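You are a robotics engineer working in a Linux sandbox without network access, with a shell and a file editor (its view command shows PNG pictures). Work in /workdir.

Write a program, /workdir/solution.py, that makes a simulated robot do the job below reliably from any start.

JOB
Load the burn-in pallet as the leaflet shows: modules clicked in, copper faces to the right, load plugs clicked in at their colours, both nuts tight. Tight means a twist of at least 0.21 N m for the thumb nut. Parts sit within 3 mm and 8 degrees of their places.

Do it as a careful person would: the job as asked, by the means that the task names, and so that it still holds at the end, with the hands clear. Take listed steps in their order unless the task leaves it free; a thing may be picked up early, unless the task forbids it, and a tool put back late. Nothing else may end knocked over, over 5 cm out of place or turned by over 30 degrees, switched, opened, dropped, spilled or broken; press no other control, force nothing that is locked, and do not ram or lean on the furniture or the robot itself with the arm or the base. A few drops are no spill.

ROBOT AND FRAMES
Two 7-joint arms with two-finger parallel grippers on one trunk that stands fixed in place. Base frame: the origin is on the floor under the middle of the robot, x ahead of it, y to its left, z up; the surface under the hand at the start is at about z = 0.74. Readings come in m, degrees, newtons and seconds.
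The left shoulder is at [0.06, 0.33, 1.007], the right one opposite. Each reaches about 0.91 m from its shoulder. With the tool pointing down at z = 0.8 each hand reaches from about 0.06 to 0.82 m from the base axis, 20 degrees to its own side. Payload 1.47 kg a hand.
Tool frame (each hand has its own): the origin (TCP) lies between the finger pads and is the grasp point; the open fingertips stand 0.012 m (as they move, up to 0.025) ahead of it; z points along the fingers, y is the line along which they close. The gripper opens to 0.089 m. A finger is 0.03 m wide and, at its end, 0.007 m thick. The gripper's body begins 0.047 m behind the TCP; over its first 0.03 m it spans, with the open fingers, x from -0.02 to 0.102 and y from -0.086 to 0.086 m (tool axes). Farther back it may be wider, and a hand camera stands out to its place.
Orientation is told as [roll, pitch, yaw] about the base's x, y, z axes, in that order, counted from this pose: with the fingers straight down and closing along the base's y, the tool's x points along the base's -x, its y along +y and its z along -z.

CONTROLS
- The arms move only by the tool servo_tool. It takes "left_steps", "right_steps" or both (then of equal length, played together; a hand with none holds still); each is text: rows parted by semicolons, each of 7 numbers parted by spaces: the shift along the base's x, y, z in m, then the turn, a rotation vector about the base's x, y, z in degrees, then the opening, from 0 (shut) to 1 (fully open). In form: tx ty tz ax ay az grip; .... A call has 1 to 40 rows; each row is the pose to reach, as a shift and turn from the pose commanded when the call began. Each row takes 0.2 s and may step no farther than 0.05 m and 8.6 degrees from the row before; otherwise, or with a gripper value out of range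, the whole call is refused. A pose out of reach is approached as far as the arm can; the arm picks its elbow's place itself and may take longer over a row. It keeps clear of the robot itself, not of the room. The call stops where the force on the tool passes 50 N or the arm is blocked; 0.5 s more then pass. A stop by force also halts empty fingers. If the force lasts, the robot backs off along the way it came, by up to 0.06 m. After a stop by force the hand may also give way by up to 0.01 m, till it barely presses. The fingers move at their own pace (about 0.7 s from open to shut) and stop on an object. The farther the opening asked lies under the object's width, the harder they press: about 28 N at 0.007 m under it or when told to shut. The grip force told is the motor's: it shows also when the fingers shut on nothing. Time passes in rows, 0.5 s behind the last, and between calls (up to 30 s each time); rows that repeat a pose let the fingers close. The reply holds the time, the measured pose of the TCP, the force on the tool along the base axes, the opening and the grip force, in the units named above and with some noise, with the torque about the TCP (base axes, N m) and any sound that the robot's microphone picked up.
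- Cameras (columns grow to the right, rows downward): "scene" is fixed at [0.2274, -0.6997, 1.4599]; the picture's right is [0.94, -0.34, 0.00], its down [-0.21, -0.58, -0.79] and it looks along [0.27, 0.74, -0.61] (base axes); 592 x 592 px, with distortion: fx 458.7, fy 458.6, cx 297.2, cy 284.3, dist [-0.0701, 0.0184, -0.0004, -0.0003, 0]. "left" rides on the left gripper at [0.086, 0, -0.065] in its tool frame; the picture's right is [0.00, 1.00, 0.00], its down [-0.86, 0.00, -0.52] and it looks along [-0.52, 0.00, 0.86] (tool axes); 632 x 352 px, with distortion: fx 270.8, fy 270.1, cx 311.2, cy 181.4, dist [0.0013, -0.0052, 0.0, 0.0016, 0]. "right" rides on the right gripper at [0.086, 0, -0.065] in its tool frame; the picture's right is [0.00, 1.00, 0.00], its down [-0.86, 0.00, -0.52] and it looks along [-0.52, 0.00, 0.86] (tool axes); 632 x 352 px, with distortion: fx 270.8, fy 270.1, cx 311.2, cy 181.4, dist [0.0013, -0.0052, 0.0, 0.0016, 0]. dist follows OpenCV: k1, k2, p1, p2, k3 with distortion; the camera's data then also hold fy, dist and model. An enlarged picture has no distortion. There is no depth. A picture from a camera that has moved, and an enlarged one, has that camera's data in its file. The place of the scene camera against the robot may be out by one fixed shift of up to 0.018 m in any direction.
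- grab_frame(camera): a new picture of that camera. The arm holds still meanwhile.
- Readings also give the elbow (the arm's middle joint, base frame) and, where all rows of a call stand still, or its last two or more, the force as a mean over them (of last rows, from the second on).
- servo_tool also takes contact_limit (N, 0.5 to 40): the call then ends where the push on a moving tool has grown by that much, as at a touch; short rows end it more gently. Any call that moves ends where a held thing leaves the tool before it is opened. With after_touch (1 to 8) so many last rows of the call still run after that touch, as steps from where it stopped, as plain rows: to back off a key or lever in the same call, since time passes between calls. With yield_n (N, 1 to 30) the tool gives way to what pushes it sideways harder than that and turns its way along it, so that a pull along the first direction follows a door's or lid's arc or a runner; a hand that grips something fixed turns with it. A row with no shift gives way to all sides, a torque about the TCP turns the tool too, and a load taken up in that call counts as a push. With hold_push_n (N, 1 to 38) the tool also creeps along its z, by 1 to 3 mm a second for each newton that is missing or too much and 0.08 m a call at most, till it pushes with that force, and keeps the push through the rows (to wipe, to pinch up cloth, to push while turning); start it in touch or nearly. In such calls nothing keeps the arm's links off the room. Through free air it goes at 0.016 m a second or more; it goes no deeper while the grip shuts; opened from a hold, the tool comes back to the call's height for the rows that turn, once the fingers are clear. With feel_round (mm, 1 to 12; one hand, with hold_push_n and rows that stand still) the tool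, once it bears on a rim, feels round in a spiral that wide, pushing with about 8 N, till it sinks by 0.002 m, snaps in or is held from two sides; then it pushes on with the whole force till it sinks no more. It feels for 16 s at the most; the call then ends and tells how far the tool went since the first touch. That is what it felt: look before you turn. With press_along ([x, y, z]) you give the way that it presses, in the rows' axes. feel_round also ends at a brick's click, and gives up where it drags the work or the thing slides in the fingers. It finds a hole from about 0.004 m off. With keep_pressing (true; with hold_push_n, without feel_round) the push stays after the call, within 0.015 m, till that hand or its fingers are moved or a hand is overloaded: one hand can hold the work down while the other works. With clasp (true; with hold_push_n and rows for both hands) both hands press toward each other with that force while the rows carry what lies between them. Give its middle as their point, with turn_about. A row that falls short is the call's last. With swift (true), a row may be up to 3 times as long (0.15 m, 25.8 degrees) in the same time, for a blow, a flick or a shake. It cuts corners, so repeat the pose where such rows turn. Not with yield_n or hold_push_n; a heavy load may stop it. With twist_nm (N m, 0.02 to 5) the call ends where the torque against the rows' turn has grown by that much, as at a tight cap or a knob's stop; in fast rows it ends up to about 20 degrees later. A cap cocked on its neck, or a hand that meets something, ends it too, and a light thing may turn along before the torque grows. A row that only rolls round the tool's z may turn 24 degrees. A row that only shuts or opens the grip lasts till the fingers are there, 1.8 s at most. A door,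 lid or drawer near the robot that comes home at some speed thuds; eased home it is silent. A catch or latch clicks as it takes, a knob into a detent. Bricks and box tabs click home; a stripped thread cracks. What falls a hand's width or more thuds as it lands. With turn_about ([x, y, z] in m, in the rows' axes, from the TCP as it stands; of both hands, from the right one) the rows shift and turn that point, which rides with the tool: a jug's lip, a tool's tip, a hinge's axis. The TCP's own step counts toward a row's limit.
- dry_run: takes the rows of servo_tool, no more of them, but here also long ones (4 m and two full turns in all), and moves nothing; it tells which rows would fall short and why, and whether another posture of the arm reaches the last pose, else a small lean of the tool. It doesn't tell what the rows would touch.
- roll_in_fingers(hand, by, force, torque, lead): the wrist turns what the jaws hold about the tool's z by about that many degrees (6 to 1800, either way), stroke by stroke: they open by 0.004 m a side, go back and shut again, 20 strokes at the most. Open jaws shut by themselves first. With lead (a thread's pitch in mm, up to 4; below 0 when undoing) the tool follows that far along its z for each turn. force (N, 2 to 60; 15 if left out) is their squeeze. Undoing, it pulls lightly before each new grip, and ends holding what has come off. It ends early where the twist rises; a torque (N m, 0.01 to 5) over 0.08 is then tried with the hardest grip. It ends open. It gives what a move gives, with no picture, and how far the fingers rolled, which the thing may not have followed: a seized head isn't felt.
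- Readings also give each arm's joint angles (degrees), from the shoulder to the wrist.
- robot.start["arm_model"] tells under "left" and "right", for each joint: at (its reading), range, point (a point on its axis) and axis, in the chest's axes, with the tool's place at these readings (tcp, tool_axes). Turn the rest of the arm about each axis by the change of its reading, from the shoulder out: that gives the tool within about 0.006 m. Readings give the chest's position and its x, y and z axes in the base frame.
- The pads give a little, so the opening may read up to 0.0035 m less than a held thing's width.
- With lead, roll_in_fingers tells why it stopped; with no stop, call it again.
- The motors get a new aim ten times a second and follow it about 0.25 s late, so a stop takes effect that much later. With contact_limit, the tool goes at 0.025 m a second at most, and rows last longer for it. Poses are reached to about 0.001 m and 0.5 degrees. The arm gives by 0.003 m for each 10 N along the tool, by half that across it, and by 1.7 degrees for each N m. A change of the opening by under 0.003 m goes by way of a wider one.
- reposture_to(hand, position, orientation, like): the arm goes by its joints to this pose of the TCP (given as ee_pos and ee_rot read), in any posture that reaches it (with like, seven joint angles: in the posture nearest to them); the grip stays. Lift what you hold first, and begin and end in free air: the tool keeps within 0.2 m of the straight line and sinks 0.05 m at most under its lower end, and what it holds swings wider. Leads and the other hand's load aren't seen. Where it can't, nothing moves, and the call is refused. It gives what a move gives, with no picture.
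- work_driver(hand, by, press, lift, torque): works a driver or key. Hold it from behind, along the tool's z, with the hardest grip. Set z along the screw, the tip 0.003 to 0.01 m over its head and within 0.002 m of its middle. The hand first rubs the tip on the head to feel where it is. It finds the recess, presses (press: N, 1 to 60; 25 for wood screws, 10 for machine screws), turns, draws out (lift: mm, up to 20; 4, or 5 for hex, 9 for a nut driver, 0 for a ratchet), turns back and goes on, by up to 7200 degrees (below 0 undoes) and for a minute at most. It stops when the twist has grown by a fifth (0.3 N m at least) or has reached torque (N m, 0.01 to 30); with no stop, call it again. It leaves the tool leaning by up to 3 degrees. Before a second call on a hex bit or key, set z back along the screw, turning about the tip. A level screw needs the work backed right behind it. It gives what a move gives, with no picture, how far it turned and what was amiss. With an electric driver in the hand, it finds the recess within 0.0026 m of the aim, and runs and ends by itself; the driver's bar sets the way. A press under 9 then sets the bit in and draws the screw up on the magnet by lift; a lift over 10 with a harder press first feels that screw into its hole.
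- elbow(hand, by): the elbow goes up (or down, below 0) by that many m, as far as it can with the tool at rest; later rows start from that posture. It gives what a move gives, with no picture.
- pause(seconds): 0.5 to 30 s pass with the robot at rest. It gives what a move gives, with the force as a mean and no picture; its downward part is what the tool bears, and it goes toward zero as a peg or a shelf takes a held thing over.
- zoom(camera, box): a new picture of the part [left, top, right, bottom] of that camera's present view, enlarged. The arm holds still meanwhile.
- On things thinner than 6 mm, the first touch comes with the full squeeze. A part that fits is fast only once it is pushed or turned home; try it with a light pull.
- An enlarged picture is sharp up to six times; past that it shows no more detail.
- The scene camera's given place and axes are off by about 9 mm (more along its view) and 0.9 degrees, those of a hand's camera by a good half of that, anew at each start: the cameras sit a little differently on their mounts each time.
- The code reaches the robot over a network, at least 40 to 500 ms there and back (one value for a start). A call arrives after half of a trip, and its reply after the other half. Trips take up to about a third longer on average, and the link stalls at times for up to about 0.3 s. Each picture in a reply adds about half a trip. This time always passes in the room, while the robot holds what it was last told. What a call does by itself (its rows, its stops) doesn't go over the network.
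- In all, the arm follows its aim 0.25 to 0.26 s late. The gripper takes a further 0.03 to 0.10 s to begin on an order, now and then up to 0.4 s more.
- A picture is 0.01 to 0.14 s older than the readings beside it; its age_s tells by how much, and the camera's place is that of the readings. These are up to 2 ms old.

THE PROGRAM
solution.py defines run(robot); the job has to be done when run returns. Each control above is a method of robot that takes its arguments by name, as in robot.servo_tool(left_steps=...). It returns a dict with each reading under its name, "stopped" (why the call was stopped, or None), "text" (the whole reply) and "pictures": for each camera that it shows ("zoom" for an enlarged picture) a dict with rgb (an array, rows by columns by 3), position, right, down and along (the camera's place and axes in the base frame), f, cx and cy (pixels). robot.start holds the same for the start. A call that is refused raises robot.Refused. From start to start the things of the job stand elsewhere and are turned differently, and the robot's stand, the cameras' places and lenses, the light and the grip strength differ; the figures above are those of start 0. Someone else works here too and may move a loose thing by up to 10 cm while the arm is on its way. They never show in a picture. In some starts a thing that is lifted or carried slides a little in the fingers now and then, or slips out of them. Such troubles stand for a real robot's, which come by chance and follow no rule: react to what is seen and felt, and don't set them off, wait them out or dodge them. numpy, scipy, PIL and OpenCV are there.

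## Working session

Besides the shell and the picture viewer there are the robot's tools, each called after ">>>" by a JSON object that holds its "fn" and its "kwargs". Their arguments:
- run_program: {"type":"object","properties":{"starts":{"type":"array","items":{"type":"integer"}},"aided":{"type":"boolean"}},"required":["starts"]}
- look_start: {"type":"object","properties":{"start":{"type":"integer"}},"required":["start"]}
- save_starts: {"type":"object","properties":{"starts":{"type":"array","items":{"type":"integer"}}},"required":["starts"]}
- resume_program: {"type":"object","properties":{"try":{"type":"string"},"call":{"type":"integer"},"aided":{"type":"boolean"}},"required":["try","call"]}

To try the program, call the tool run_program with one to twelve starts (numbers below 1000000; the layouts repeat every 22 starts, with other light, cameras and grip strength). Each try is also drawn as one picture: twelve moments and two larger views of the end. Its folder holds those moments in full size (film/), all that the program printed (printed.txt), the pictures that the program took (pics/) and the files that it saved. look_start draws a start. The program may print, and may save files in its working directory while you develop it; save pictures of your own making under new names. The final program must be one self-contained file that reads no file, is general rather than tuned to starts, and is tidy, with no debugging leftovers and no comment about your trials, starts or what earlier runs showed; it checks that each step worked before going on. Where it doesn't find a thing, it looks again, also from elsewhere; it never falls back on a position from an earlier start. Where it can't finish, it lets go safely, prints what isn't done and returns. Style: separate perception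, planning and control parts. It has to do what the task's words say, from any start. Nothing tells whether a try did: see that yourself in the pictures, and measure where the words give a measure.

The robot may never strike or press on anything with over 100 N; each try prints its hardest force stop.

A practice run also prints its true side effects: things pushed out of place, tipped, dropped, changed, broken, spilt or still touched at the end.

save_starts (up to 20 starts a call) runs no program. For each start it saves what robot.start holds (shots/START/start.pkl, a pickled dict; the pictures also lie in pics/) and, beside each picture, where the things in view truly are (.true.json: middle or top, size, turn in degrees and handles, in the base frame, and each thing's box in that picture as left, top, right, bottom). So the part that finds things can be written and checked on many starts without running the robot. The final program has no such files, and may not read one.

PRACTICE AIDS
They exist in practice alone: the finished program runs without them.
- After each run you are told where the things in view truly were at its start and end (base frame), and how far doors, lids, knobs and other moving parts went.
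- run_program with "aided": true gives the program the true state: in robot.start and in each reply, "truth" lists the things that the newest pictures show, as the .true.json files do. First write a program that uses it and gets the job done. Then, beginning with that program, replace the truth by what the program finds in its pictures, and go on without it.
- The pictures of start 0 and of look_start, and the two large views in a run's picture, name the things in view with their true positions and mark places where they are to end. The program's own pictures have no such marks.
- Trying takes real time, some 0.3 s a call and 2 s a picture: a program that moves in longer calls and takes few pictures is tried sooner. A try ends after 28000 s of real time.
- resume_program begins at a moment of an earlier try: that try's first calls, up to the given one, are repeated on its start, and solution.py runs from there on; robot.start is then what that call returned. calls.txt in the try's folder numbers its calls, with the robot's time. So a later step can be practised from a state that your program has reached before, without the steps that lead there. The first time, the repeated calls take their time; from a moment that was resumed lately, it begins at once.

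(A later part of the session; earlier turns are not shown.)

```bash
cd /workdir; cat src/36_bench* src/38_held*
```

```text
# =============================================================================
# Perception: the state of the bench
# =============================================================================

ROUGH_FLOOR = 0.74
CHART, FINE_CHART = Chart(*AREA, 0.002), Chart(*AREA, 0.001)
CLUTTER_LEVELS = np.arange(0.0, 0.081, 0.01)
LEAFLET_SLOPE, LEAFLET_TOP, LEAFLET_SKEW = 1.74, 0.27, 0.035
DOUBTFUL, PALLET_IN_PLACE = 0.35, 0.5


class Bench:
    """Where the known things are, and how high everything else stands above the bench."""

    def __init__(self, pallet, sockets):
        self.floor, self.sockets = pallet.p[2], sockets
        self.pallet = Thing(PALLET, pallet)
        self.things = [self.pallet]
        self.surface = np.zeros(CHART.shape, bool)
        self.leaflets, self.clutter = np.zeros((2, *CHART.shape), np.float32)
        self.failed_reaches = []

    def of_kind(self, kind):
        return [thing for thing in self.things if thing.kind is kind]

    def loose(self, kind):
        return [thing for thing in self.of_kind(kind) if thing.holder is not self.pallet]

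    def empty_seats(self, kind):
        seated = [self.pallet.pose.inverse()(thing.middle)[0] / MM for thing in self.of_kind(kind) if thing.holder is self.pallet]
        return [x for x in FITTINGS[kind].xs if all(abs(x - other) > 10 for other in seated)]

    def lacking(self, kind):
        """One entry for each thing of a kind that is not known: its colour, if it has one."""
        if kind is PLUG:
            return [colour for colour in COLOURS if all(thing.colour != colour for thing in self.things)]
        return [""] * (PARTS.get(kind, 1) - len(self.of_kind(kind)))

    def has_room_for(self, thing, rivals):
        return thing.colour in self.lacking(thing.kind) and not any(map(thing.overlaps, rivals))

    def is_in_seat(self, thing):
        kind, fitting, pose = thing.kind, FITTINGS[thing.kind], self.pallet.pose.inverse() * thing.pose
        offsets = [pose(kind.middle) - fitting.seat(x)(kind.middle) for x in self.empty_seats(kind)]
        near = any(np.hypot(x, y) < 0.003 and -0.003 - fitting.thread * MM < z < 0.0025 for x, y, z in offsets)
        return near and min(twin.gap(Pose())[1] for twin in kind.twin_poses(pose)) < 9

    def put(self, thing, pose):
        """Note a thing's new pose, and that of all it holds."""
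        for held in self.things:
            if held.holder is thing:
                held.pose = pose * thing.pose.inverse() * held.pose
        thing.pose = pose

    def forget(self, thing):
        self.things = [other for other in self.things if thing not in (other, other.holder)]

    @cached_property
    def leaflet_covers(self):
        """Steps of boxes that lie inside the leaflets."""
        boxes = []
        for level in np.arange(0.02, LEAFLET_TOP, 0.02):
            for row, column, rows, columns, _ in cv2.connectedComponentsWithStats(np.uint8(self.leaflets.T >= level))[2][1:]:
                low, high = CHART.places([(row, column), (row + rows, column + columns)])
                boxes.append(((low[0] + LEAFLET_SKEW / 2, low[1], self.floor), (*high, self.floor + level)))
        return [(Pose(), np.array(boxes))]

    def covers(self, thing):
        """What may hide a thing from a camera."""
        near = [other for other in self.things if other is not thing
                and np.linalg.norm(other.middle - thing.middle) < 0.06 + other.kind.shape.radius + thing.kind.shape.radius]
        return [(other.pose, other.kind.shape.solids) for other in near] + self.leaflet_covers

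    def views_of(self, point, views, count=4):
        return views_of(point, views, count, self.leaflet_covers)

    def likeness(self, thing, views):
        """How well the edges and colours in the views bear a thing out."""
        shape, covers = thing.kind.shape, self.covers(thing)
        match = edge_support(shape, thing.pose, views, covers) * tone_support(shape, thing.pose, views, covers, thing.colour)
        return match * min(0.5 + 0.25 * len(views_of(thing.middle, views, 2)), 1.0)

    def relief(self, margin, without=(), clutter=True):
        """The height above the bench of whatever stands at each cell of the fine chart, grown by a margin."""
        pieces = [thing.pose(piece) for thing in self.things if thing not in without for piece in thing.kind.pieces]
        heights = np.zeros(FINE_CHART.shape, np.float32)
        for corners in sorted(pieces, key=lambda corners: corners[:, 2].max()):
            FINE_CHART.draw(heights, corners, corners[:, 2].max() - self.floor + margin, margin)
        rest = cv2.dilate(np.maximum(self.leaflets, self.clutter * clutter), disc(margin / CHART.cell))
        return np.maximum(heights, cv2.resize(rest + margin * (rest > 0), FINE_CHART.shape[::-1]))

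    def free_spots(self, without):
        """For each cell of the chart, how far the bare bench reaches around it."""
        bare = self.surface & (self.relief(0.0, without)[::2, ::2] == 0)
        return cv2.distanceTransform(np.uint8(bare), cv2.DIST_L2, 5) * CHART.cell

    def map_surface(self, views):
        """Find how far the bench reaches, and the leaflets that lean on it."""
        bare = np.any([CHART.marked(view, has_tone(view.hsv, "bench") & view.clear, self.floor) for view in views], axis=0)
        rows, columns = (np.flatnonzero(bare.sum(axis=axis) * CHART.cell > 0.25) for axis in (1, 0))
        self.surface[rows[0]:rows[-1], columns[0]:columns[-1]] = True
        white = sum(np.int32(CHART.marked(view, has_tone(view.hsv, "white") & view.clear, self.floor)) for view in views)
        seen = sum(np.int32(CHART.marked(view, view.clear, self.floor)) for view in views)
        paper = np.uint8((2 * white >= seen) & (seen > 0) & self.surface & ~bare & (self.relief(0.0)[::2, ::2] == 0))
        for outline in cv2.findContours(cv2.morphologyEx(paper, cv2.MORPH_OPEN, disc(1)), cv2.RETR_EXTERNAL, 1)[0]:
            if min(cv2.minAreaRect(outline)[1]) * CHART.cell > 0.04 and outline[:, 0, 1].max() > rows[-1] - 10:
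                card = cv2.fillConvexPoly(np.zeros(CHART.shape, np.uint8), cv2.convexHull(outline), 1)
                card[outline[:, 0, 1].min() + int(LEAFLET_SKEW / CHART.cell):] = 0
                behind_foot = np.cumsum(np.maximum.accumulate(card, axis=0), axis=0, dtype=np.float32) * CHART.cell
                self.leaflets = np.maximum(self.leaflets, np.minimum(LEAFLET_SLOPE * behind_foot, LEAFLET_TOP))

    def unexplained(self, view, relief):
        """The pixels of a view that show neither the bare bench nor anything in a relief."""
        pixels = np.dstack(np.meshgrid(*(np.arange(2, count, 4) for count in view.size)))
        known = ~CHART.lookup(self.surface, view.lift(pixels, self.floor))
        for height in np.arange(0.002, min(LEAFLET_TOP, view.pose.p[2] - self.floor), 0.006):
            known |= FINE_CHART.lookup(relief, view.lift(pixels, self.floor + height)) > height
        known = cv2.resize(np.uint8(known), tuple(view.size), interpolation=cv2.INTER_NEAREST) > 0
        return view.clear & ~known & ~has_tone(view.hsv, "bench")

    def map_clutter(self, views):
        """Carve out the things that belong to no known kind, where the views show the bench."""
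        relief = self.relief(0.005, clutter=False)
        masks = [(view, has_tone(view.hsv, "bench") & view.clear, self.unexplained(view, relief)) for view in views]
        standing = np.any([CHART.marked(view, odd, self.floor) for view, _, odd in masks], axis=0)
        heights = np.zeros(CHART.shape, np.float32)
        for level in CLUTTER_LEVELS:
            standing &= ~np.any([CHART.marked(view, bare, self.floor + level) for view, bare, _ in masks], axis=0)
            standing = cv2.morphologyEx(np.uint8(standing), cv2.MORPH_OPEN, disc(1)) > 0
            heights[standing] = level + CLUTTER_LEVELS[1]
        seen = sum(np.int32(CHART.marked(view, view.clear, self.floor)) for view in views)
        self.clutter = np.where(seen >= 2, heights, np.maximum(heights, self.clutter))

    def unknown_spots(self, reach):
        """Points round which all the clutter lies, the highest share of it first."""
        left, spots = np.float32(self.clutter > 0), []
        while left.sum() * CHART.cell ** 2 > 2e-4:
            share = cv2.blur(left, (int(reach / CHART.cell),) * 2) * left
            spots.append(np.array([*CHART.places(np.unravel_index(share.argmax(), share.shape)), self.floor]))
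            left[np.linalg.norm(CHART.points() - spots[-1][:2], axis=2) < reach] = 0.0
        return spots

    def shows(self, thing, views):
        """Whether the views show a thing where it is believed to be."""
        return refit(thing.kind, thing.pose, views, self.covers(thing), 0.002, 2.0)[1] > DOUBTFUL

    def confirm(self, thing, views, shift=0.004, degrees=4.0):
        """Refit a thing to the views; False if they show that it is no longer there."""
        pose, match = refit(thing.kind, thing.pose, views, self.covers(thing), shift, degrees)
        if match > DOUBTFUL:
            self.put(thing, pose)
        return match > DOUBTFUL

    def follow_pallet(self, views):
        """Refit the pallet, as far as the views show it; False if they show that it has gone."""
        pallet, covers = self.pallet, self.covers(self.pallet)
        if sum(scan.count for scan in scan_edges(PALLET.shape, pallet.pose, views, MM, covers)) < 60:
            return True
        pose = fit_shape(PALLET.shape, pallet.pose, views, slack((0.001, 0.001, 0), (0, 0, 0.2)), covers=covers)
        if edge_support(PALLET.shape, pose, views, covers) < PALLET_IN_PLACE:
            return self.confirm(pallet, views, 0.01, 4.0)
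        self.put(pallet, pose)
        return True

    def find_pallet(self, views):
        """Find the pallet after it has been moved; False if the views do not show it."""
        before = self.pallet.pose
        self.put(self.pallet, min(guess_pallet(views, self.floor), key=lambda pose: pose.gap(before)[1]))
        if not self.confirm(self.pallet, views, 0.016, 4.0):
            self.put(self.pallet, before)
            return False
        return True

    def update(self, views, low, high):
        """Bring a part of the bench up to date, as far as things lie as usual."""
        for thing in list(self.things):
            near = self.views_of(thing.middle, views)
            inside = ((thing.middle[:2] > low) & (thing.middle[:2] < high)).all()
            if inside and len(near) > 1 and self.pallet not in (thing, thing.holder) and not self.confirm(thing, near):
                self.forget(thing)
        self.search(views, low, high, caution=0.15)
        self.map_clutter(views)

    def search(self, views, low=AREA[0], high=AREA[1], caution=0.0):
        """Look for the missing things that lie as usual in a part of the bench."""
        chart = Chart(np.maximum(low, AREA[0]), np.minimum(high, AREA[1]), CHART.cell)
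        points = chart.points()
        allowed = CHART.lookup(self.surface, points) & (FINE_CHART.lookup(self.relief(0.0, clutter=False), points) == 0)
        found = [(match, Thing(kind, pose)) for kind in (RACK, *PARTS) if self.lacking(kind) for pose, match
                 in detect(kind, views, chart, self.floor, allowed, len(self.lacking(kind)), self.leaflet_covers)]
        self.add(found, views, caution)
        self.add(self.racked_plugs(views), views, caution)

    def racked_plugs(self, views):
        for rack, y in grid(self.of_kind(RACK), RACK_Y):
            plug = Thing(PLUG, rack.pose * Pose(np.array([0, y, RACK_TOP]) * MM), holder=rack)
            plug.pose, match = settle_on_edges(PLUG, plug.pose, self.views_of(plug.middle, views), self.covers(plug), shift=0.002)
            yield match, plug

    def add(self, found, views, caution):
        """Take in the likeliest of the things found, as far as they are missing and leave each other room."""
        for _, thing in sorted(found, key=lambda entry: -entry[0]):
            near = self.views_of(thing.middle, views)
            if thing.kind is PLUG:
                thing.colour = plug_colour(thing.pose, near, self.covers(thing))
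            rivals = [other for other in self.things if other is not thing.holder]
            if self.has_room_for(thing, rivals) and self.likeness(thing, near) > thing.kind.sure + caution:
                self.things.append(thing)

    def hunt(self, kind, colour, views, point, reach):
        """The best guess at a missing part near a point, however it lies: its likeness, and the part."""
        reliefs = cv2.erode(self.relief(0.0, clutter=False), disc(3)), self.relief(0.004)
        poses = Hunt(kind, colour, views, *reliefs, self.floor).likely_poses(Chart(point - reach, point + reach, 0.004))
        seats = [self.pallet.pose * FITTINGS[kind].seat(x) for x in self.empty_seats(kind)]
        poses += [seat.raised(level * MM) for seat in seats if np.abs(seat.p - point)[:2].max() < reach
                  for level in np.arange(-FITTINGS[kind].thread, 11, 4)]
        things = [Thing(kind, fit_freely(kind, pose, views, self.covers(Thing(kind, pose))), colour) for pose in poses]
        guesses = [(self.likeness(thing, views), thing) for thing in things if self.has_room_for(thing, self.of_kind(kind))]
        return max(guesses, key=lambda guess: guess[0], default=(0.0, None))

    def hunt_everywhere(self, kind, colour, views, reach=0.1):
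        """Guesses at a missing part from all over the bench, the best first."""
        tiles = Chart(*AREA, 2 * reach).points().reshape(-1, 2) + reach
        tiles = [np.array([*tile, self.floor]) for tile in tiles if CHART.lookup(self.surface, tile + corners_of((-reach,) * 2, (reach,) * 2)).any()]
        guesses = [self.hunt(kind, colour, self.views_of(tile, views), tile, reach) for tile in tiles if len(self.views_of(tile, views)) > 1]
        return sorted(guesses, key=lambda guess: -guess[0])

    def take_in(self, thing):
        """Note a part that a hunt has found. One that needs no click and lies in a seat counts as loaded."""
        if not FITTINGS[thing.kind].clicks and self.is_in_seat(thing):
            thing.holder = self.pallet
        self.things.append(thing)
# =============================================================================
# Perception: parts in the fingers
# =============================================================================

PAD_MIDDLE = 0.014 * Z_AXIS
CLEAR_GAIN = 0.12


def squared_by_pads(planned, actual):
    """A part's pose in the tool frame once the pads have shut on it: centred and square between them."""
    error = actual * planned.inverse()
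    slide = (error(PAD_MIDDLE) - PAD_MIDDLE) * (1, 0, 1)
    return planned.turned(turn(Y_AXIS, rotation_vector(error.R)[1]), PAD_MIDDLE).shifted(slide)


def learn_looks(kind, held, view):
    """A shape made of the edges that a view shows on a part in the fingers: its outline, print and all."""
    pixels = np.argwhere(view.edge_pixels & ~view.fingers)
    eye = (view.tool * held).inverse() * view.pose
    rays = unit(np.insert((pixels[:, ::-1] - view.centre) / view.f, 2, 1.0, axis=1)) @ eye.R.T
    depths = np.minimum(*(first_hits(eye.p, rays, kind.shape.solids + [[-more], [more]]) + 2 * more for more in (0.0, 1.4 * MM)))
    keep = np.flatnonzero(depths < 0.2)
    keep = keep[::1 + len(keep) // 400]
    angles = np.angle(edge_directions(view.smooth)[tuple(pixels[keep].T)]) / 2
    across = np.column_stack([np.sin(angles), np.cos(angles), 0 * angles]) @ eye.R.T
    looks = Shape(1.0)
    looks.trace((eye.p + rays[keep] * depths[keep, None]) / MM, np.cross(across, eye.R[:, 2]), across, -rays[keep])
    return looks.finish()


def pose_in_fingers(looks, held, view):
    """A part's pose in the tool frame, which stays as it was unless the view clearly shows that it has slid.

    Between the pads a part can only slide, most likely downward, and swing about the line along which they close.
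    """
    tool, before = view.tool, view.tool * held
    closing = tool.R[:, 1]
    sideways = unit(np.cross(closing, Z_AXIS))
    axes = np.column_stack([sideways, closing, np.cross(sideways, closing)])
    unmoved = fit_shape(looks, before, [view], slack((0.0002, 0, 0.0002), (0, 0.2, 0), axes), (1, 0.7))
    to_beat = edge_support(looks, unmoved, [view]) + CLEAR_GAIN
    if to_beat > 0.85 or len(looks.edges) < 30:
        return held
    directions, trials = ndimage.gaussian_filter(edge_directions(view.smooth), 1.0), []
    slides = np.array(list(grid(range(-9, 10), [0], range(-24, 10)))) * MM
    for swing in range(-32, 33, 2):
        pose = before.turned(turn(closing, swing), tool(PAD_MIDDLE))
        points, tangents = pose(looks.edges[::2, :3]) + (slides @ axes.T)[:, None], looks.edges[::2, 3:6] @ pose.R.T
        odds = 0.008 * np.abs(slides[:, 0]) / MM + 0.001 * np.abs(slides[:, 2]) / MM + 0.003 * abs(swing)
        scores = view.edge_agreement(directions, points, tangents).mean(axis=1) - odds
        trials.append((scores.max(), swing, odds[scores.argmax()], pose.shifted(axes @ slides[scores.argmax()])))
    for *_, odds, pose in sorted(trials)[-4:]:
        pose = fit_shape(looks, pose, [view], slack((0.0003, 0, 0.001), (0, 0.5, 0), axes), (1, 0.7))
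        merit = edge_support(looks, pose, [view]) - odds
        if merit > to_beat:
            held, to_beat = tool.inverse() * pose, merit
    return held
```

```bash
cd /workdir; cat src/40_kin* src/42_grasps*; 
```

```text
# =============================================================================
# Planning: what the arms can reach
# =============================================================================

TOOL_DOWN = np.diag([-1.0, 1.0, -1.0])
SHOULDER = {"left": np.array([0.06, 0.33, 1.007]), "right": np.array([0.06, -0.33, 1.007])}
JOINT_SIGN = {"left": np.array([-1, 1, -1, 1, -1, 1, -1]), "right": np.ones(7)}
UPPER_ARM = np.array([0.0525, 0.0, 0.293])
FOREARM = np.array([-0.0775, 0.0, 0.3425])
WRIST_TO_TCP = np.array([-0.076, 0.0, 0.2468])
LONGEST_REACH = 0.641
JOINT_LOW = np.array([-165, -100, -165, 30, -120, -80, -160])
JOINT_HIGH = np.array([165, 105, 165, 172, 120, 160, 160])
LAST_JOINT_TRIALS = np.arange(-160.0, 161.0, 8.0)


def tool_rotation(yaw, tilt=0.0):
    """Fingers down, turned by yaw, then leaned by tilt so that the camera side rises."""
    return turn(Z_AXIS, yaw) @ turn(Y_AXIS, tilt) @ TOOL_DOWN


def _stacked_turn(axis, radians):
    i, j = ((1, 2), (2, 0), (0, 1))[axis]
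    matrix = np.zeros(np.shape(radians) + (3, 3))
    matrix[..., axis, axis] = 1.0
    matrix[..., i, i] = matrix[..., j, j] = np.cos(radians)
    matrix[..., j, i] = np.sin(radians)
    matrix[..., i, j] = -np.sin(radians)
    return matrix


def best_postures(hand, poses):
    """For each tool pose the easiest posture and its strain, which is infinite where there is none."""
    R = np.array([pose.R for pose in poses]) @ np.diag([-1.0, -1.0, 1.0])
    p = np.array([pose.p for pose in poses]) - SHOULDER[hand]
    q7 = np.radians(LAST_JOINT_TRIALS)
    R6 = R[:, None] @ _stacked_turn(2, -q7)
    wrist = p[:, None] - R6 @ WRIST_TO_TCP
    reach = np.linalg.norm(wrist, axis=2)
    a, b = np.linalg.norm(UPPER_ARM), np.linalg.norm(FOREARM)
    straight = np.arctan2(UPPER_ARM[0], UPPER_ARM[2]) - np.arctan2(FOREARM[0], FOREARM[2])
    q4 = straight + np.arccos(np.clip((reach ** 2 - a * a - b * b) / (2 * a * b), -1, 1))
    in_forearm = _stacked_turn(1, -q4) @ UPPER_ARM + FOREARM
    in_wrist = np.einsum("nkij,nki->nkj", R6, wrist)
    sine = -in_wrist[..., 1] / in_forearm[..., 0]
    q5 = np.arcsin(np.clip(sine, -1, 1))
    q6 = np.arctan2(in_forearm[..., 0] * np.cos(q5), in_forearm[..., 2])
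    q6 -= np.arctan2(in_wrist[..., 0], in_wrist[..., 2])
    R3 = R6 @ _stacked_turn(1, -q6) @ _stacked_turn(2, -q5) @ _stacked_turn(1, -q4)
    q1, q3 = np.arctan2(R3[..., 1, 2], R3[..., 0, 2]), np.arctan2(R3[..., 2, 1], -R3[..., 2, 0])
    q2 = np.arccos(np.clip(R3[..., 2, 2], -1, 1))
    flip = np.abs(q3) > np.pi / 2
    q = np.stack([q1 + np.pi * flip, np.where(flip, -q2, q2), q3 + np.pi * flip, q4, q5, q6, q7 + 0 * q1], axis=2)
    q = wrap(np.degrees(q))
    elbow_height = (R3 @ UPPER_ARM)[..., 2]
    elbow_up = unit(R3 @ UPPER_ARM - wrist * (np.einsum("nki,nki->nk", R3 @ UPPER_ARM, wrist) / reach ** 2)[..., None])
    valid = (reach < LONGEST_REACH) & (np.abs(sine) < 0.98) & ((q > JOINT_LOW) & (q < JOINT_HIGH)).all(axis=2)
    valid &= (elbow_height > -0.06) & (wrist[..., 2] > -0.16)
    strain = (1 - elbow_up[..., 2]) + 0.5 * (q[..., 4] / 90) ** 2 + 0.3 * (q[..., 6] / 160) ** 4
    strain += (np.maximum(reach - 0.59, 0) / 0.033) ** 2 + (np.maximum(q[..., 3] - 150, 0) / 20) ** 2
    strain = np.where(valid, strain, np.inf)
    best, rows = strain.argmin(axis=1), np.arange(len(poses))
    return q[rows, best] * JOINT_SIGN[hand], strain[rows, best]


def split_rotation(R):
    """A tool rotation as a lean from straight down (a rotation vector, radians) and a spin in degrees."""
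    axis = np.cross(-Z_AXIS, R[:, 2])
    lean = unit(axis) * np.arctan2(np.linalg.norm(axis), -R[2, 2])
    return lean, Pose(R=Rotation.from_rotvec(-lean).as_matrix() @ R @ TOOL_DOWN).yaw


def bearing(hand, point):
    """The direction from a shoulder to a point, in degrees."""
    x, y, _ = point - SHOULDER[hand]
    return np.degrees(np.arctan2(y, x))


def wrist_bearing(hand, pose):
    return bearing(hand, pose.p - WRIST_TO_TCP[2] * pose.R[:, 2])


def wrist_spin(hand, pose, last_joint):
    """The tool's spin, unwrapped so that it agrees with an angle of the arm's last joint."""
    expected = wrist_bearing(hand, pose) + 180.0 - last_joint * JOINT_SIGN[hand][6]
    return expected + wrap(split_rotation(pose.R)[1] - expected)


def swing_path(hand, start, last_joint, goal):
    """Poses along a straight line, spun the way round that keeps the last joint inside its range."""
    goal_joints, strain = best_postures(hand, [goal])
    spin_from = wrist_spin(hand, start, last_joint)
    spin_to = wrist_spin(hand, goal, goal_joints[0, 6] if np.isfinite(strain[0]) else 0.0)
    lean_from, lean_to = split_rotation(start.R)[0], split_rotation(goal.R)[0]
    swing = abs(spin_to - spin_from) + np.degrees(np.linalg.norm(lean_to - lean_from))
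    steps = int(np.ceil(max(swing / 8.0, start.gap(goal)[0] / 0.046, 1)))
    path = []
    for s in np.linspace(0, 1, steps + 1)[1:]:
        lean = Rotation.from_rotvec(lean_from + s * (lean_to - lean_from)).as_matrix()
        path.append(Pose(start.p + s * (goal.p - start.p), lean @ tool_rotation(spin_from + s * (spin_to - spin_from))))
    return path
# =============================================================================
# Planning: grasps
# =============================================================================

GRIPPER_BODY = np.array([((-22, -53, -80), (31, 53, -45)), ((-38, -55, -170), (38, 55, -80)),
                         ((78, -14, -100), (100, 14, -66)), ((95, -14, -95), (108, 14, -76)),
                         ((31, -14, -125), (90, 14, -88)), ((-57, -30, -118), (-33, 30, -82)),
                         ((-38, -38, -230), (38, 38, -170))]) * MM
WRIST_SWEEP = 0.131
PAD_HALF_WIDTH, PAD_LENGTH, OVER_BENCH = 15.5, 26.0, 2.5


@dataclass(frozen=True)
class Pinch:
    """Where the fingers may pinch a part: the closing axis; the box between the pads (mm); whether the
    hold is good for putting the part in, only for carrying it, or only for sliding it over the bench;
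    and the axes that may be upright when it is picked up or put down."""
    axis: int
    low: tuple
    high: tuple
    use: str = "fit"
    uprights: tuple = (0, 1, 2)


PINCHES = {
    MODULE: (Pinch(0, (-10, -22, 4), (10, 22, 42)), Pinch(2, (-10, -22, 0), (10, 22, 42), "carry")),
    SINK: (Pinch(1, (-19, -20.4, 34), (19, 20.4, 54)), Pinch(0, (-19, -20, 20), (19, 20, 54), "carry")),
    PLUG: (Pinch(0, (-16, -8, 0), (16, 8, 28)), Pinch(1, (-16, -8, 0), (16, 8, 28)),
           *(Pinch(2, (x - 4, -2, -14), (x + 4, 2, 28), "carry", (1,)) for x in PIN_X)),
    SLEEVE: (Pinch(1, (-3, -11, 0), (3, 11, 66)),),
    BAR: tuple(Pinch(1, (x - 22, -14, 0), (x + 22, 14, 12), "slide" if x else "fit") for x in range(-140, 141, 70)),
    NUT: (Pinch(1, (-3, -15, 2), (3, 15, 18)),),
}


def shell(boxes, spacing):
    """Points all over the faces of boxes."""
    faces = []
    for low, high in boxes:
        ticks = [np.linspace(a, b, int(np.ceil((b - a) / spacing)) + 1) for a, b in zip(low, high)]
        points = np.stack(np.meshgrid(*ticks), axis=-1).reshape(-1, 3)
        faces.append(points[((points == low) | (points == high)).any(axis=1)])
    return np.vstack(faces)


@lru_cache
def body_points():
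    wrist = [ring(60) * radius - z * Z_AXIS for radius, z in ((0.09, 0.19), (0.12, 0.215), (WRIST_SWEEP, 0.25))]
    return np.vstack([shell(GRIPPER_BODY[[0, 2, 3]], 0.009), shell(GRIPPER_BODY[[1, 4, 5, 6]], 0.016), *wrist])


@lru_cache
def part_points(kind):
    return shell([np.array([kind.low, kind.high]) * MM], 0.01)


@lru_cache(maxsize=64)
def hand_points(opening, width):
    """The surface of a hand whose fingers shut from an opening to a width, in the tool frame."""
    pads = finger_boxes(width)
    return np.vstack([body_points(), shell(finger_boxes(opening), 0.008), shell(pads[[0, len(pads) // 2]], 0.008)])


@dataclass(eq=False)
class Grip:
    """One way of turning the hand to a part, with all the bites that it can take there, the best first."""
    R: np.ndarray
    bites: np.ndarray
    costs: np.ndarray
    width: float
    use: str = "fit"

    def grasp(self, bite=0):
        """The tool's pose in the part's frame."""
        return Pose(self.bites[bite], self.R)


def rate_bites(kind, pinch, R):
    """Places for the fingertips (mm) that leave room for whatever the part rests on: how much of the part
    the pads cover there, and what pinching it off centre costs."""
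    middle = np.add(pinch.low, pinch.high) / 2
    ticks = [[middle[k]] if k == pinch.axis else np.arange(pinch.low[k] + 0.5, pinch.high[k]) for k in range(3)]
    face = np.array(list(grid(*ticks))) - middle
    local = face @ R
    tips = np.array(list(grid(np.arange(-22, 23, 2.0), [0], local[:, 2].min() + np.arange(4, 38, 1 + len(face) // 900))))
    reach = middle + tips @ R.T + PAD_HALF_WIDTH * np.abs(R[:, 0]) * np.sign(R[:, 2])
    bounds = np.where(R[:, 2] > 0, kind.high, (*kind.low[:2], pinch.low[2]))
    inside = ((bounds - reach) * np.sign(R[:, 2]) > OVER_BENCH) | (np.abs(R[:, 2]) < 0.3)
    tips = tips[inside[:, pinch.uprights].all(axis=1)]
    behind = tips[:, None, 2] - local[:, 2]
    covered = (np.abs(local[:, 0] - tips[:, None, 0]) < PAD_HALF_WIDTH - 1) & (behind > 0) & (behind < PAD_LENGTH)
    cover = covered.sum(axis=1)
    centres = covered @ face / np.maximum(cover, 1)[:, None]
    lever, aside = np.linalg.norm(centres[:, :2], axis=1), centres @ R[:, 0] - tips[:, 0]
    return middle + tips @ R.T, cover, (lever / 4) ** 2 + (aside / 10) ** 2 + 0.01 * (tips[:, 2] - local[:, 2].min())


@lru_cache
def grips_of(kind):
    """All the grips on a kind of part, ten degrees apart."""
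    grips = []
    for pinch in PINCHES[kind]:
        width, turns = (pinch.high[pinch.axis] - pinch.low[pinch.axis]) * MM, []
        for side, angle in grid(SIDES, range(0, 360, 10)):
            closing = side * np.eye(3)[pinch.axis]
            approach = turn(closing, angle) @ (X_AXIS if pinch.axis == 2 else -Z_AXIS)
            turns.append(np.column_stack([np.cross(closing, approach), closing, approach]))
        rated = [rate_bites(kind, pinch, R) for R in turns]
        most = max(cover.max(initial=0) for _, cover, _ in rated)
        for R, (tips, cover, costs) in zip(turns, rated):
            costs = costs + 3 * (1 - cover / most) ** 2 + (pinch.use != "fit")
            order = np.flatnonzero((cover > 0.2 * most) & (costs < 5))
            order = order[np.argsort(costs[order])]
            order = np.hstack([order[:20], order[20::1 + len(order) // 25]])
            bites = tips[order] * MM - fingertip(width) * R[:, 2]
            body = (body_points() @ R.T + bites[:, None]) / MM
            free = ~((body > np.subtract(kind.low, 8)) & (body < np.add(kind.high, 8))).all(axis=2).any(axis=1)
            if free.any():
                grips.append(Grip(R, bites[free], costs[order][free], width, pinch.use))
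    return grips
```

```bash
cd /workdir; cat src/44_plans* src/46_routes*
```

```text
# =============================================================================
# Planning: carrying a part from place to place
# =============================================================================

# The gap between open pad and part, the margin kept from everything else, and the cost of making do with them.
CLEARANCES = ((0.008, 0.005, 0.0), (0.005, 0.004, 0.5), (0.003, 0.002, 1.5))
HOVER = 0.03
LEANS = (0, -7, 7, -14, 14)
HANDY_SPOT = np.array([0.42, 0.0])
RELAY_COST, FAILURE_COST = 5.0, 2.5


@dataclass
class Stop:
    """One end of a carry: the poses of part and tool, how wide the fingers open there, and the shift that
    draws them off the part."""
    part: Pose
    tool: Pose
    opening: float
    way_out: np.ndarray

    def moved(self, change):
        return Stop(change * self.part, change * self.tool, self.opening, change.R @ self.way_out)


@dataclass
class Carry:
    hand: str
    grasp: Pose
    width: float
    pick: Stop
    place: Stop
    cost: float
    use: str


def tilt_of(R):
    return np.degrees(np.arccos(np.clip(-R[2, 2], -1, 1)))


def sinking(points, relief, floor, level=0.9 * OVER_BENCH * MM):
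    """How deep the deepest of some points lies in a relief that is nowhere lower than a level."""
    return (np.maximum(FINE_CHART.lookup(relief, points), level) + floor - points[..., 2]).max(axis=-1)


def count_near(poses, others):
    """For each pose, how many of some others lie near it."""
    p, R = np.array([pose.p for pose in poses]), np.array([pose.R for pose in poses])
    return sum((np.linalg.norm(p - other.p, axis=1) < 0.03) & ((R * other.R).sum(axis=(1, 2)) > 2.7) for other in others)


class Site:
    """A place for a part, and what it costs to hold the part there with each grip.

    The fingers may close along a line that slopes by the sine skew at most. Tool poses near those of
    reaches that have failed cost more.
    """

    def __init__(self, kind, pose, reliefs, bench, fitting=None, leans=(0,), skew=0.2):
        self.kind, self.pose, self.reliefs, self.bench, self.fitting, self.skew = kind, pose, reliefs, bench, fitting, skew
        self.ways = list(grid(kind.twin_poses(pose) if kind.is_round or fitting else [pose], leans))
        self.grips, self._levels = grips_of(kind), {}

    def tool(self, way, grasp):
        """The tool's pose for a grasp, leaning sideways about the fingertips if that way does."""
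        pose, lean = self.ways[way]
        tool = pose * grasp
        return tool.turned(turn(np.cross(tool.R[:, 1], Z_AXIS), lean), tool(0.018 * Z_AXIS)) if lean else tool

    def opening(self, way, width, level):
        return width + 2 * CLEARANCES[level][0] + 0.0005 * abs(self.ways[way][1])

    def way_out(self, way, grip):
        """The shift that draws the open fingers off the part, as steeply as the faces between them allow."""
        pose = self.ways[way][0]
        closing = pose.R @ grip.R[:, 1]
        if abs(closing[2]) < 0.15:
            return HOVER * Z_AXIS
        along = unit(Z_AXIS - closing[2] * closing)
        depth = (pose(self.kind.corners) @ along).max() - (pose(grip.bites) @ along).min()
        return along * np.clip(depth + 0.035, HOVER, 0.08)

    def rate(self, grasps):
        """For each hand, way and grasp the cost of strain and tilt."""
        most, easy = (self.fitting.tilt + 3, 0.7 * self.fitting.tilt + 3) if self.fitting else (72, 50)
        upward = np.array([pose.R[2] for pose, _ in self.ways])
        skews = np.abs(upward @ np.array([grasp.R[:, 1] for grasp in grasps]).T)
        tilts = np.degrees(np.arccos(np.clip(-upward @ np.array([grasp.R[:, 2] for grasp in grasps]).T, -1, 1)))
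        chosen = np.argwhere((skews < self.skew) & (tilts < most))
        tools = [self.tool(way, grasps[index]) for way, index in chosen]
        extra = (tilts / easy) ** 2 + (skews / 0.35) ** 2 + np.array([(lean / 8) ** 2 for _, lean in self.ways])[:, None]
        rise = HOVER + (self.fitting.entry * MM if self.fitting else HOVER)
        costs = {hand: np.full(tilts.shape, np.inf) for hand in SHOULDER}
        for hand in SHOULDER if tools else ():
            strain = best_postures(hand, [tool.raised(rise) for tool in tools])[1]
            strain = np.where(strain < (2.0 if self.fitting else 4.0), strain, np.inf)
            costs[hand][tuple(chosen.T)] = strain + FAILURE_COST * count_near(tools, self.bench.failed_reaches)
        return {hand: cost + extra for hand, cost in costs.items()}

    @cached_property
    def strains(self):
        return self.rate([grip.grasp() for grip in self.grips])

    def levels(self, way, grip):
        """For each bite the widest of the clearances that leaves the hand room."""
        if (way, grip) not in self._levels:
            tool = self.tool(way, grip.grasp())
            shifts = (grip.bites - grip.bites[0]) @ (tool.R @ grip.R.T).T
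            levels, way_out = np.full(len(shifts), len(CLEARANCES)), self.way_out(way, grip)
            for level in reversed(range(len(CLEARANCES))):
                points = tool(hand_points(self.opening(way, grip.width, level), grip.width))
                if way_out[:2].any():
                    points = np.vstack([points + share * way_out for share in (0, 0.15, 0.4, 1)])
                left = levels == level + 1
                levels[left] -= sinking(points + shifts[left, None], self.reliefs[level], self.bench.floor) < 0
            self._levels[way, grip] = levels
        return self._levels[way, grip]

    def options(self, grip, strains):
        """For each bite of a grip the least cost, and the way that gives it."""
        penalties = np.array([cost for _, _, cost in CLEARANCES] + [np.inf])
        costs = np.full((len(self.ways), len(grip.bites)), np.inf)
        for way in np.argsort(strains)[:14]:
            if strains[way] + grip.costs[0] < (costs + grip.costs).min() + 0.5:
                costs[way] = strains[way] + penalties[self.levels(way, grip)]
        return costs.min(axis=0), costs.argmin(axis=0)

    def stop(self, way, grip, bite):
        opening = self.opening(way, grip.width, self.levels(way, grip)[bite])
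        return Stop(self.ways[way][0], self.tool(way, grip.grasp(bite)), opening, self.way_out(way, grip))

    def stop_for(self, hand, grasp, width):
        """The best stop for a part that is already held, or None."""
        grip = Grip(grasp.R, grasp.p[None], np.zeros(1), width)
        costs, ways = self.options(grip, self.rate([grasp])[hand][:, 0])
        return self.stop(ways[0], grip, 0) if np.isfinite(costs[0]) else None


def carry_bounds(start, end):
    """The least that each hand and grip could cost between two sites, in rising order."""
    uses = ("fit",) if end.fitting else ("fit", "carry")
    own = np.array([grip.costs[0] if grip.use in uses else np.inf for grip in start.grips])
    bounds = {hand: own + start.strains[hand].min(axis=0) + end.strains[hand].min(axis=0) for hand in SHOULDER}
    return sorted((bound[index], hand, index) for hand, bound in bounds.items() for index in np.flatnonzero(bound < np.inf))


def plan_carry(start, end, limit=np.inf):
    """The cheapest carry between two sites that costs less than a limit, or None."""
    best = None
    for bound, hand, index in carry_bounds(start, end):
        if bound >= limit:
            break
        grip = start.grips[index]
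        (picks, pick_ways), (places, place_ways) = (site.options(grip, site.strains[hand][:, index]) for site in (start, end))
        costs = grip.costs + picks + places
        bite = costs.argmin()
        if costs[bite] < limit:
            limit = costs[bite]
            stops = start.stop(pick_ways[bite], grip, bite), end.stop(place_ways[bite], grip, bite)
            best = Carry(hand, grip.grasp(bite), grip.width, *stops, limit, "fit" if end.fitting else "carry")
    return best


def turns_to_go(kind, R):
    """How many quarter turns in the fingers it takes to stand a part upright."""
    if any((R @ twin)[2, 2] > 0.5 for twin in kind.twins):
        return 0
    level_pinch = kind.is_round or any(pinch.axis != 2 and abs(R[2, pinch.axis]) < 0.5 for pinch in PINCHES[kind])
    return 1 if abs(R[2, 2]) < 0.5 and level_pinch else 2


class Planner:
    """Plans for one part, among all else that is on the bench."""

    def __init__(self, bench, thing):
        self.bench, self.thing, self.kind = bench, thing, thing.kind
        self.reliefs = [bench.relief(margin, without=[thing]) for _, margin, _ in CLEARANCES]

    def site(self, pose, **options):
        return Site(self.kind, pose, self.reliefs, self.bench, **options)

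    def start(self, leans=LEANS):
        """The site where the part lies now."""
        return self.site(self.thing.pose, leans=leans, skew=0.2 if self.kind.is_round else 0.75)

    def seat(self, x):
        fitting = FITTINGS[self.kind]
        return self.site(self.bench.pallet.pose * fitting.seat(x), fitting=fitting)

    def spare_sites(self, near, rests):
        """Sites on the bare bench, spread out round a point, where the part can be set down."""
        room, points = self.bench.free_spots(without=[self.thing]), CHART.points()
        merit = np.minimum(room, 0.08) - 0.12 * np.linalg.norm(points - near[:2], axis=2)
        merit[(room < 0.04) | (points[..., 0] < 0.3) | (points[..., 0] > 0.68)] = -np.inf
        outline = part_points(self.kind)
        for _ in range(7):
            spot = points[np.unravel_index(merit.argmax(), merit.shape)]
            merit[np.linalg.norm(points - spot, axis=2) < 0.12] = -np.inf
            for rest in rests:
                for yaw in range(0, 360, 360 if self.kind.is_round and abs(rest[2, 2]) > 0.5 else 30):
                    pose = self.kind.resting(rest, *spot, self.bench.floor, yaw)
                    if CHART.lookup(room, pose(outline)).min() > 0.02:
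                        yield self.site(pose)

    def direct(self, x, limit=np.inf):
        return plan_carry(self.start(leans=[0]), self.seat(x), limit)

    def relay(self, x, limit=np.inf):
        """The first leg of the cheapest way to a seat over a spare site, at the cost of both legs; or None."""
        if limit < RELAY_COST + 4:
            return None
        start, end, best = self.start(), self.seat(x), None
        rests = self.kind.rests if turns_to_go(self.kind, self.thing.pose.R) > 1 else self.kind.rests[:1]
        sites = self.spare_sites((self.thing.middle[:2] + end.pose.p[:2] + 2 * HANDY_SPOT) / 4, rests)
        bounds = [(site, carry_bounds(start, site), carry_bounds(site, end)) for site in sites]
        bounds = [(first[0][0] + second[0][0], first[0][0], site) for site, first, second in bounds if first and second]
        for bound, first_bound, site in sorted(bounds, key=lambda entry: entry[0])[:25]:
            second = plan_carry(site, end, limit - RELAY_COST - first_bound) if bound + RELAY_COST < limit else None
            first = second and plan_carry(start, site, limit - RELAY_COST - second.cost)
            if first:
                first.cost += second.cost + RELAY_COST
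                best, limit = first, first.cost - 0.3
        return best

    def slide(self, x, limit=np.inf):
        """The cheapest way to pull the part over the bench to where it can be lifted into a seat; or None."""
        if limit < RELAY_COST or all(grip.use != "slide" for grip in grips_of(self.kind)):
            return None
        start, end, best = self.start(), self.seat(x), None
        room = self.bench.free_spots(without=[self.thing])
        outline = self.thing.pose(part_points(self.kind))
        least_room = min(CHART.lookup(room, outline).min(), 0.012)
        pulls = [(strains[way, index] + start.grips[index].costs[0], hand, way, start.grips[index])
                 for hand, strains in start.strains.items() for way, index in np.argwhere(strains < np.inf)]
        pulls = [pull for pull in sorted(pulls, key=lambda pull: pull[0]) if start.levels(*pull[2:])[0] < len(CLEARANCES)]
        for shift in map(np.array, grid(np.arange(-0.09, 0.02, 0.015), np.arange(-0.12, 0.121, 0.04), [0])):
            if not pulls or CHART.lookup(room, outline + np.linspace(0, 1, 12)[:, None, None] * shift).min() < least_room:
                continue
            own = RELAY_COST - 2 + 5 * np.linalg.norm(shift)
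            site = self.site(self.thing.pose.shifted(shift), leans=LEANS)
            for cost, hand, way, grip in pulls[:4]:
                if site.levels(way, grip)[0] < len(CLEARANCES):
                    second = plan_carry(self.site(site.pose), end, limit - cost - own)
                    if second:
                        limit = cost + own + second.cost
                        stops = start.stop(way, grip, 0), site.stop(way, grip, 0)
                        best = Carry(hand, grip.grasp(), grip.width, *stops, limit, "slide")
                    break
        return best

    def improvement(self, x, limit):
        """As a last resort, a carry that leaves the part handier and nearer to upright; or None."""
        if limit < np.inf:
            return None
        start, now = self.start(), turns_to_go(self.kind, self.thing.pose.R)
        for turns in range(now + 1):
            rests = [rest for rest in self.kind.rests if turns_to_go(self.kind, rest) == turns]
            best = None
            for site in itertools.islice(self.spare_sites(HANDY_SPOT, rests), 60):
                best = plan_carry(start, site, best.cost - 0.3 if best else np.inf) or best
            if best:
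                return best
        return None

    def set_down(self, hand, grasp, width):
        """A stop on the bare bench for the part as it is held now, or None. If need be, it is left to tip over."""
        for rest in (*self.kind.rests, self.thing.pose.R):
            for site in self.spare_sites((self.thing.middle[:2] + HANDY_SPOT) / 2, [rest]):
                stop = site.stop_for(hand, grasp, width)
                if stop:
                    return stop
        return None

    def revisit(self):
        """A way to take hold of a nut again where it went onto its stud, or None."""
        fitting = FITTINGS[self.kind]
        site = self.seat(min(fitting.xs, key=lambda x: np.linalg.norm(self.bench.pallet.pose(fitting.seat(x).p) - self.thing.pose.p)))
        return plan_carry(site, site)


def plan_next(bench, things, x):
    """Which of some parts to take next toward a seat, and its carry; or None."""
    planners = [Planner(bench, thing) for thing in sorted(things, key=lambda thing: np.linalg.norm(thing.middle[:2] - HANDY_SPOT))]
    chosen, best = None, None
    for method in (Planner.direct, Planner.slide, Planner.relay, Planner.improvement):
        for planner in planners if not best or method is Planner.direct else [chosen]:
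            carry = method(planner, x, best.cost if best else np.inf)
            if carry:
                chosen, best = planner, carry
    return best and (chosen.thing, best)


def next_seat(bench, kind):
    """The seat to fill next, and the loose parts that may go there. Far seats come first."""
    fitting, things = FITTINGS[kind], bench.loose(kind)
    empty = bench.empty_seats(kind)
    if kind is PLUG:
        colour = next(colour for colour in COLOURS if bench.sockets[colour] in empty)
        return bench.sockets[colour], [thing for thing in things if thing.colour == colour]
    supply = np.mean([thing.middle for thing in things] or [bench.pallet.middle], axis=0)
    return max(empty, key=lambda x: np.linalg.norm(bench.pallet.pose(fitting.seat(x).p) - supply)), things
# =============================================================================
# Planning: routes and viewpoints
# =============================================================================

ROUTE_MARGIN, SAFE_LEVEL = 0.014, 0.12
PARKED = {"left": Pose((0.30, 0.55, 1.06), tool_rotation(215)), "right": Pose((0.30, -0.55, 1.06), tool_rotation(145))}
SWEEP_LANES = {"left": (0.47, 0.17), "right": (-0.42, -0.12)}
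SWEEP_STATIONS, SWEEP_HEIGHT = ((0.50, 12), (0.59, 31), (0.74, 31)), 1.08


def inward(hand, point):
    """The level direction from a point toward a shoulder."""
    return unit((SHOULDER[hand] - point) * (1, 1, 0))


def hover_over(tool, points, relief, floor, least):
    """The pose above a tool pose where all the points that ride with the tool clear a relief."""
    return tool.raised(max(least, sinking(tool(points), relief, floor) + 0.005))


def plan_route(hand, start, last_joint, goal, points, relief, floor):
    """A path for the points that ride with the tool: up, and across to above the goal.

    It passes over all that could stand on the bench, where the arm reaches that high.
    """
    allowed = max(0.0, *(sinking(pose(points), relief, floor) for pose in (start, goal)))
    routes = []
    for level, pull in grid((SAFE_LEVEL, SAFE_LEVEL / 2), (0.0, 0.05, 0.12, 0.2)):
        first, last = (pose.shifted(pull * inward(hand, pose.p)) for pose in (start, goal))
        across = [first, *swing_path(hand, first, last_joint, last)]
        height = max(pose.p[2] + sinking(pose(points), relief, floor, level) for pose in across)
        across = [pose.raised(max(height - pose.p[2], 0.0)) for pose in across]
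        ends = evenly_spaced([start, across[0]], 0.02, 8.0) + evenly_spaced([across[-1], goal], 0.02, 8.0)
        depth = max(sinking(pose(points), relief, floor) for pose in ends) - allowed
        beyond = np.isinf(best_postures(hand, across + ends)[1]).any()
        detour = max(height - floor - 0.2, 0.0) + pull / 2 + SAFE_LEVEL - level
        routes.append((100 * max(depth, 0.0) + beyond + detour, len(routes), [across[0], *across]))
        if routes[-1][0] < 0.025:
            break
    return min(routes)[2]


def sweep_poses(hand):
    """Tool poses from which a camera sees its half of the bench."""
    for y, stations in zip(SWEEP_LANES[hand], (SWEEP_STATIONS, SWEEP_STATIONS[::-1])):
        for x, tilt in stations:
            R = tool_rotation(180, tilt)
            yield Pose((x, y, SWEEP_HEIGHT) - R @ NOMINAL_CAMERA.p, R)


def calibration_poses(hand, pallet):
    """Tool poses from which a camera sees the pallet from different sides."""
    middle = pallet(BOARD_TOP * MM * Z_AXIS)
    for swing, tilt, distance in ((0, 31, 0.26), (80, 5, 0.27), (0, -10, 0.25), (-80, 5, 0.27)):
        pose = viewing_pose(middle, distance, bearing(hand, middle) + 180 + swing, tilt)
        poses = [pose.shifted(pull * inward(hand, middle)) for pull in np.arange(0, 0.14, 0.012)]
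        easy = np.flatnonzero(best_postures(hand, poses)[1] < 1.5)
        yield poses[easy[0] if len(easy) else -1]


def viewpoints(hand, point, distance, count, variant, points, relief, floor):
    """Tool poses from which a camera faces a point, from directions as different as the arm allows.

    Each variant begins with another direction.
    """
    ways = [*grid((31, 44, 10), (0, -40, 40, -80, 80)), *grid([55], (0, -30, 30))]
    for pull in np.arange(0, 0.6, 0.04):
        target = point + pull * unit((HANDY_SPOT[0], SHOULDER[hand][1], point[2]) - point)
        poses = [viewing_pose(target, distance, bearing(hand, target) + 180 + swing, tilt) for tilt, swing in ways]
        poses = [pose.raised(max(sinking(pose(points), relief, floor, SAFE_LEVEL), 0.0)) for pose in poses]
        poses = [pose for pose, strain in zip(poses, best_postures(hand, poses)[1]) if strain < 2.0]
        if len(poses) > 2 * count:
            break
    eyes, chosen = np.array([pose(NOMINAL_CAMERA.p) for pose in poses]), [7 * variant % len(poses)]
    while len(chosen) < count:
        chosen.append(np.linalg.norm(eyes[:, None] - eyes[chosen], axis=2).min(axis=1).argmax())
    return [poses[index] for index in chosen]
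```

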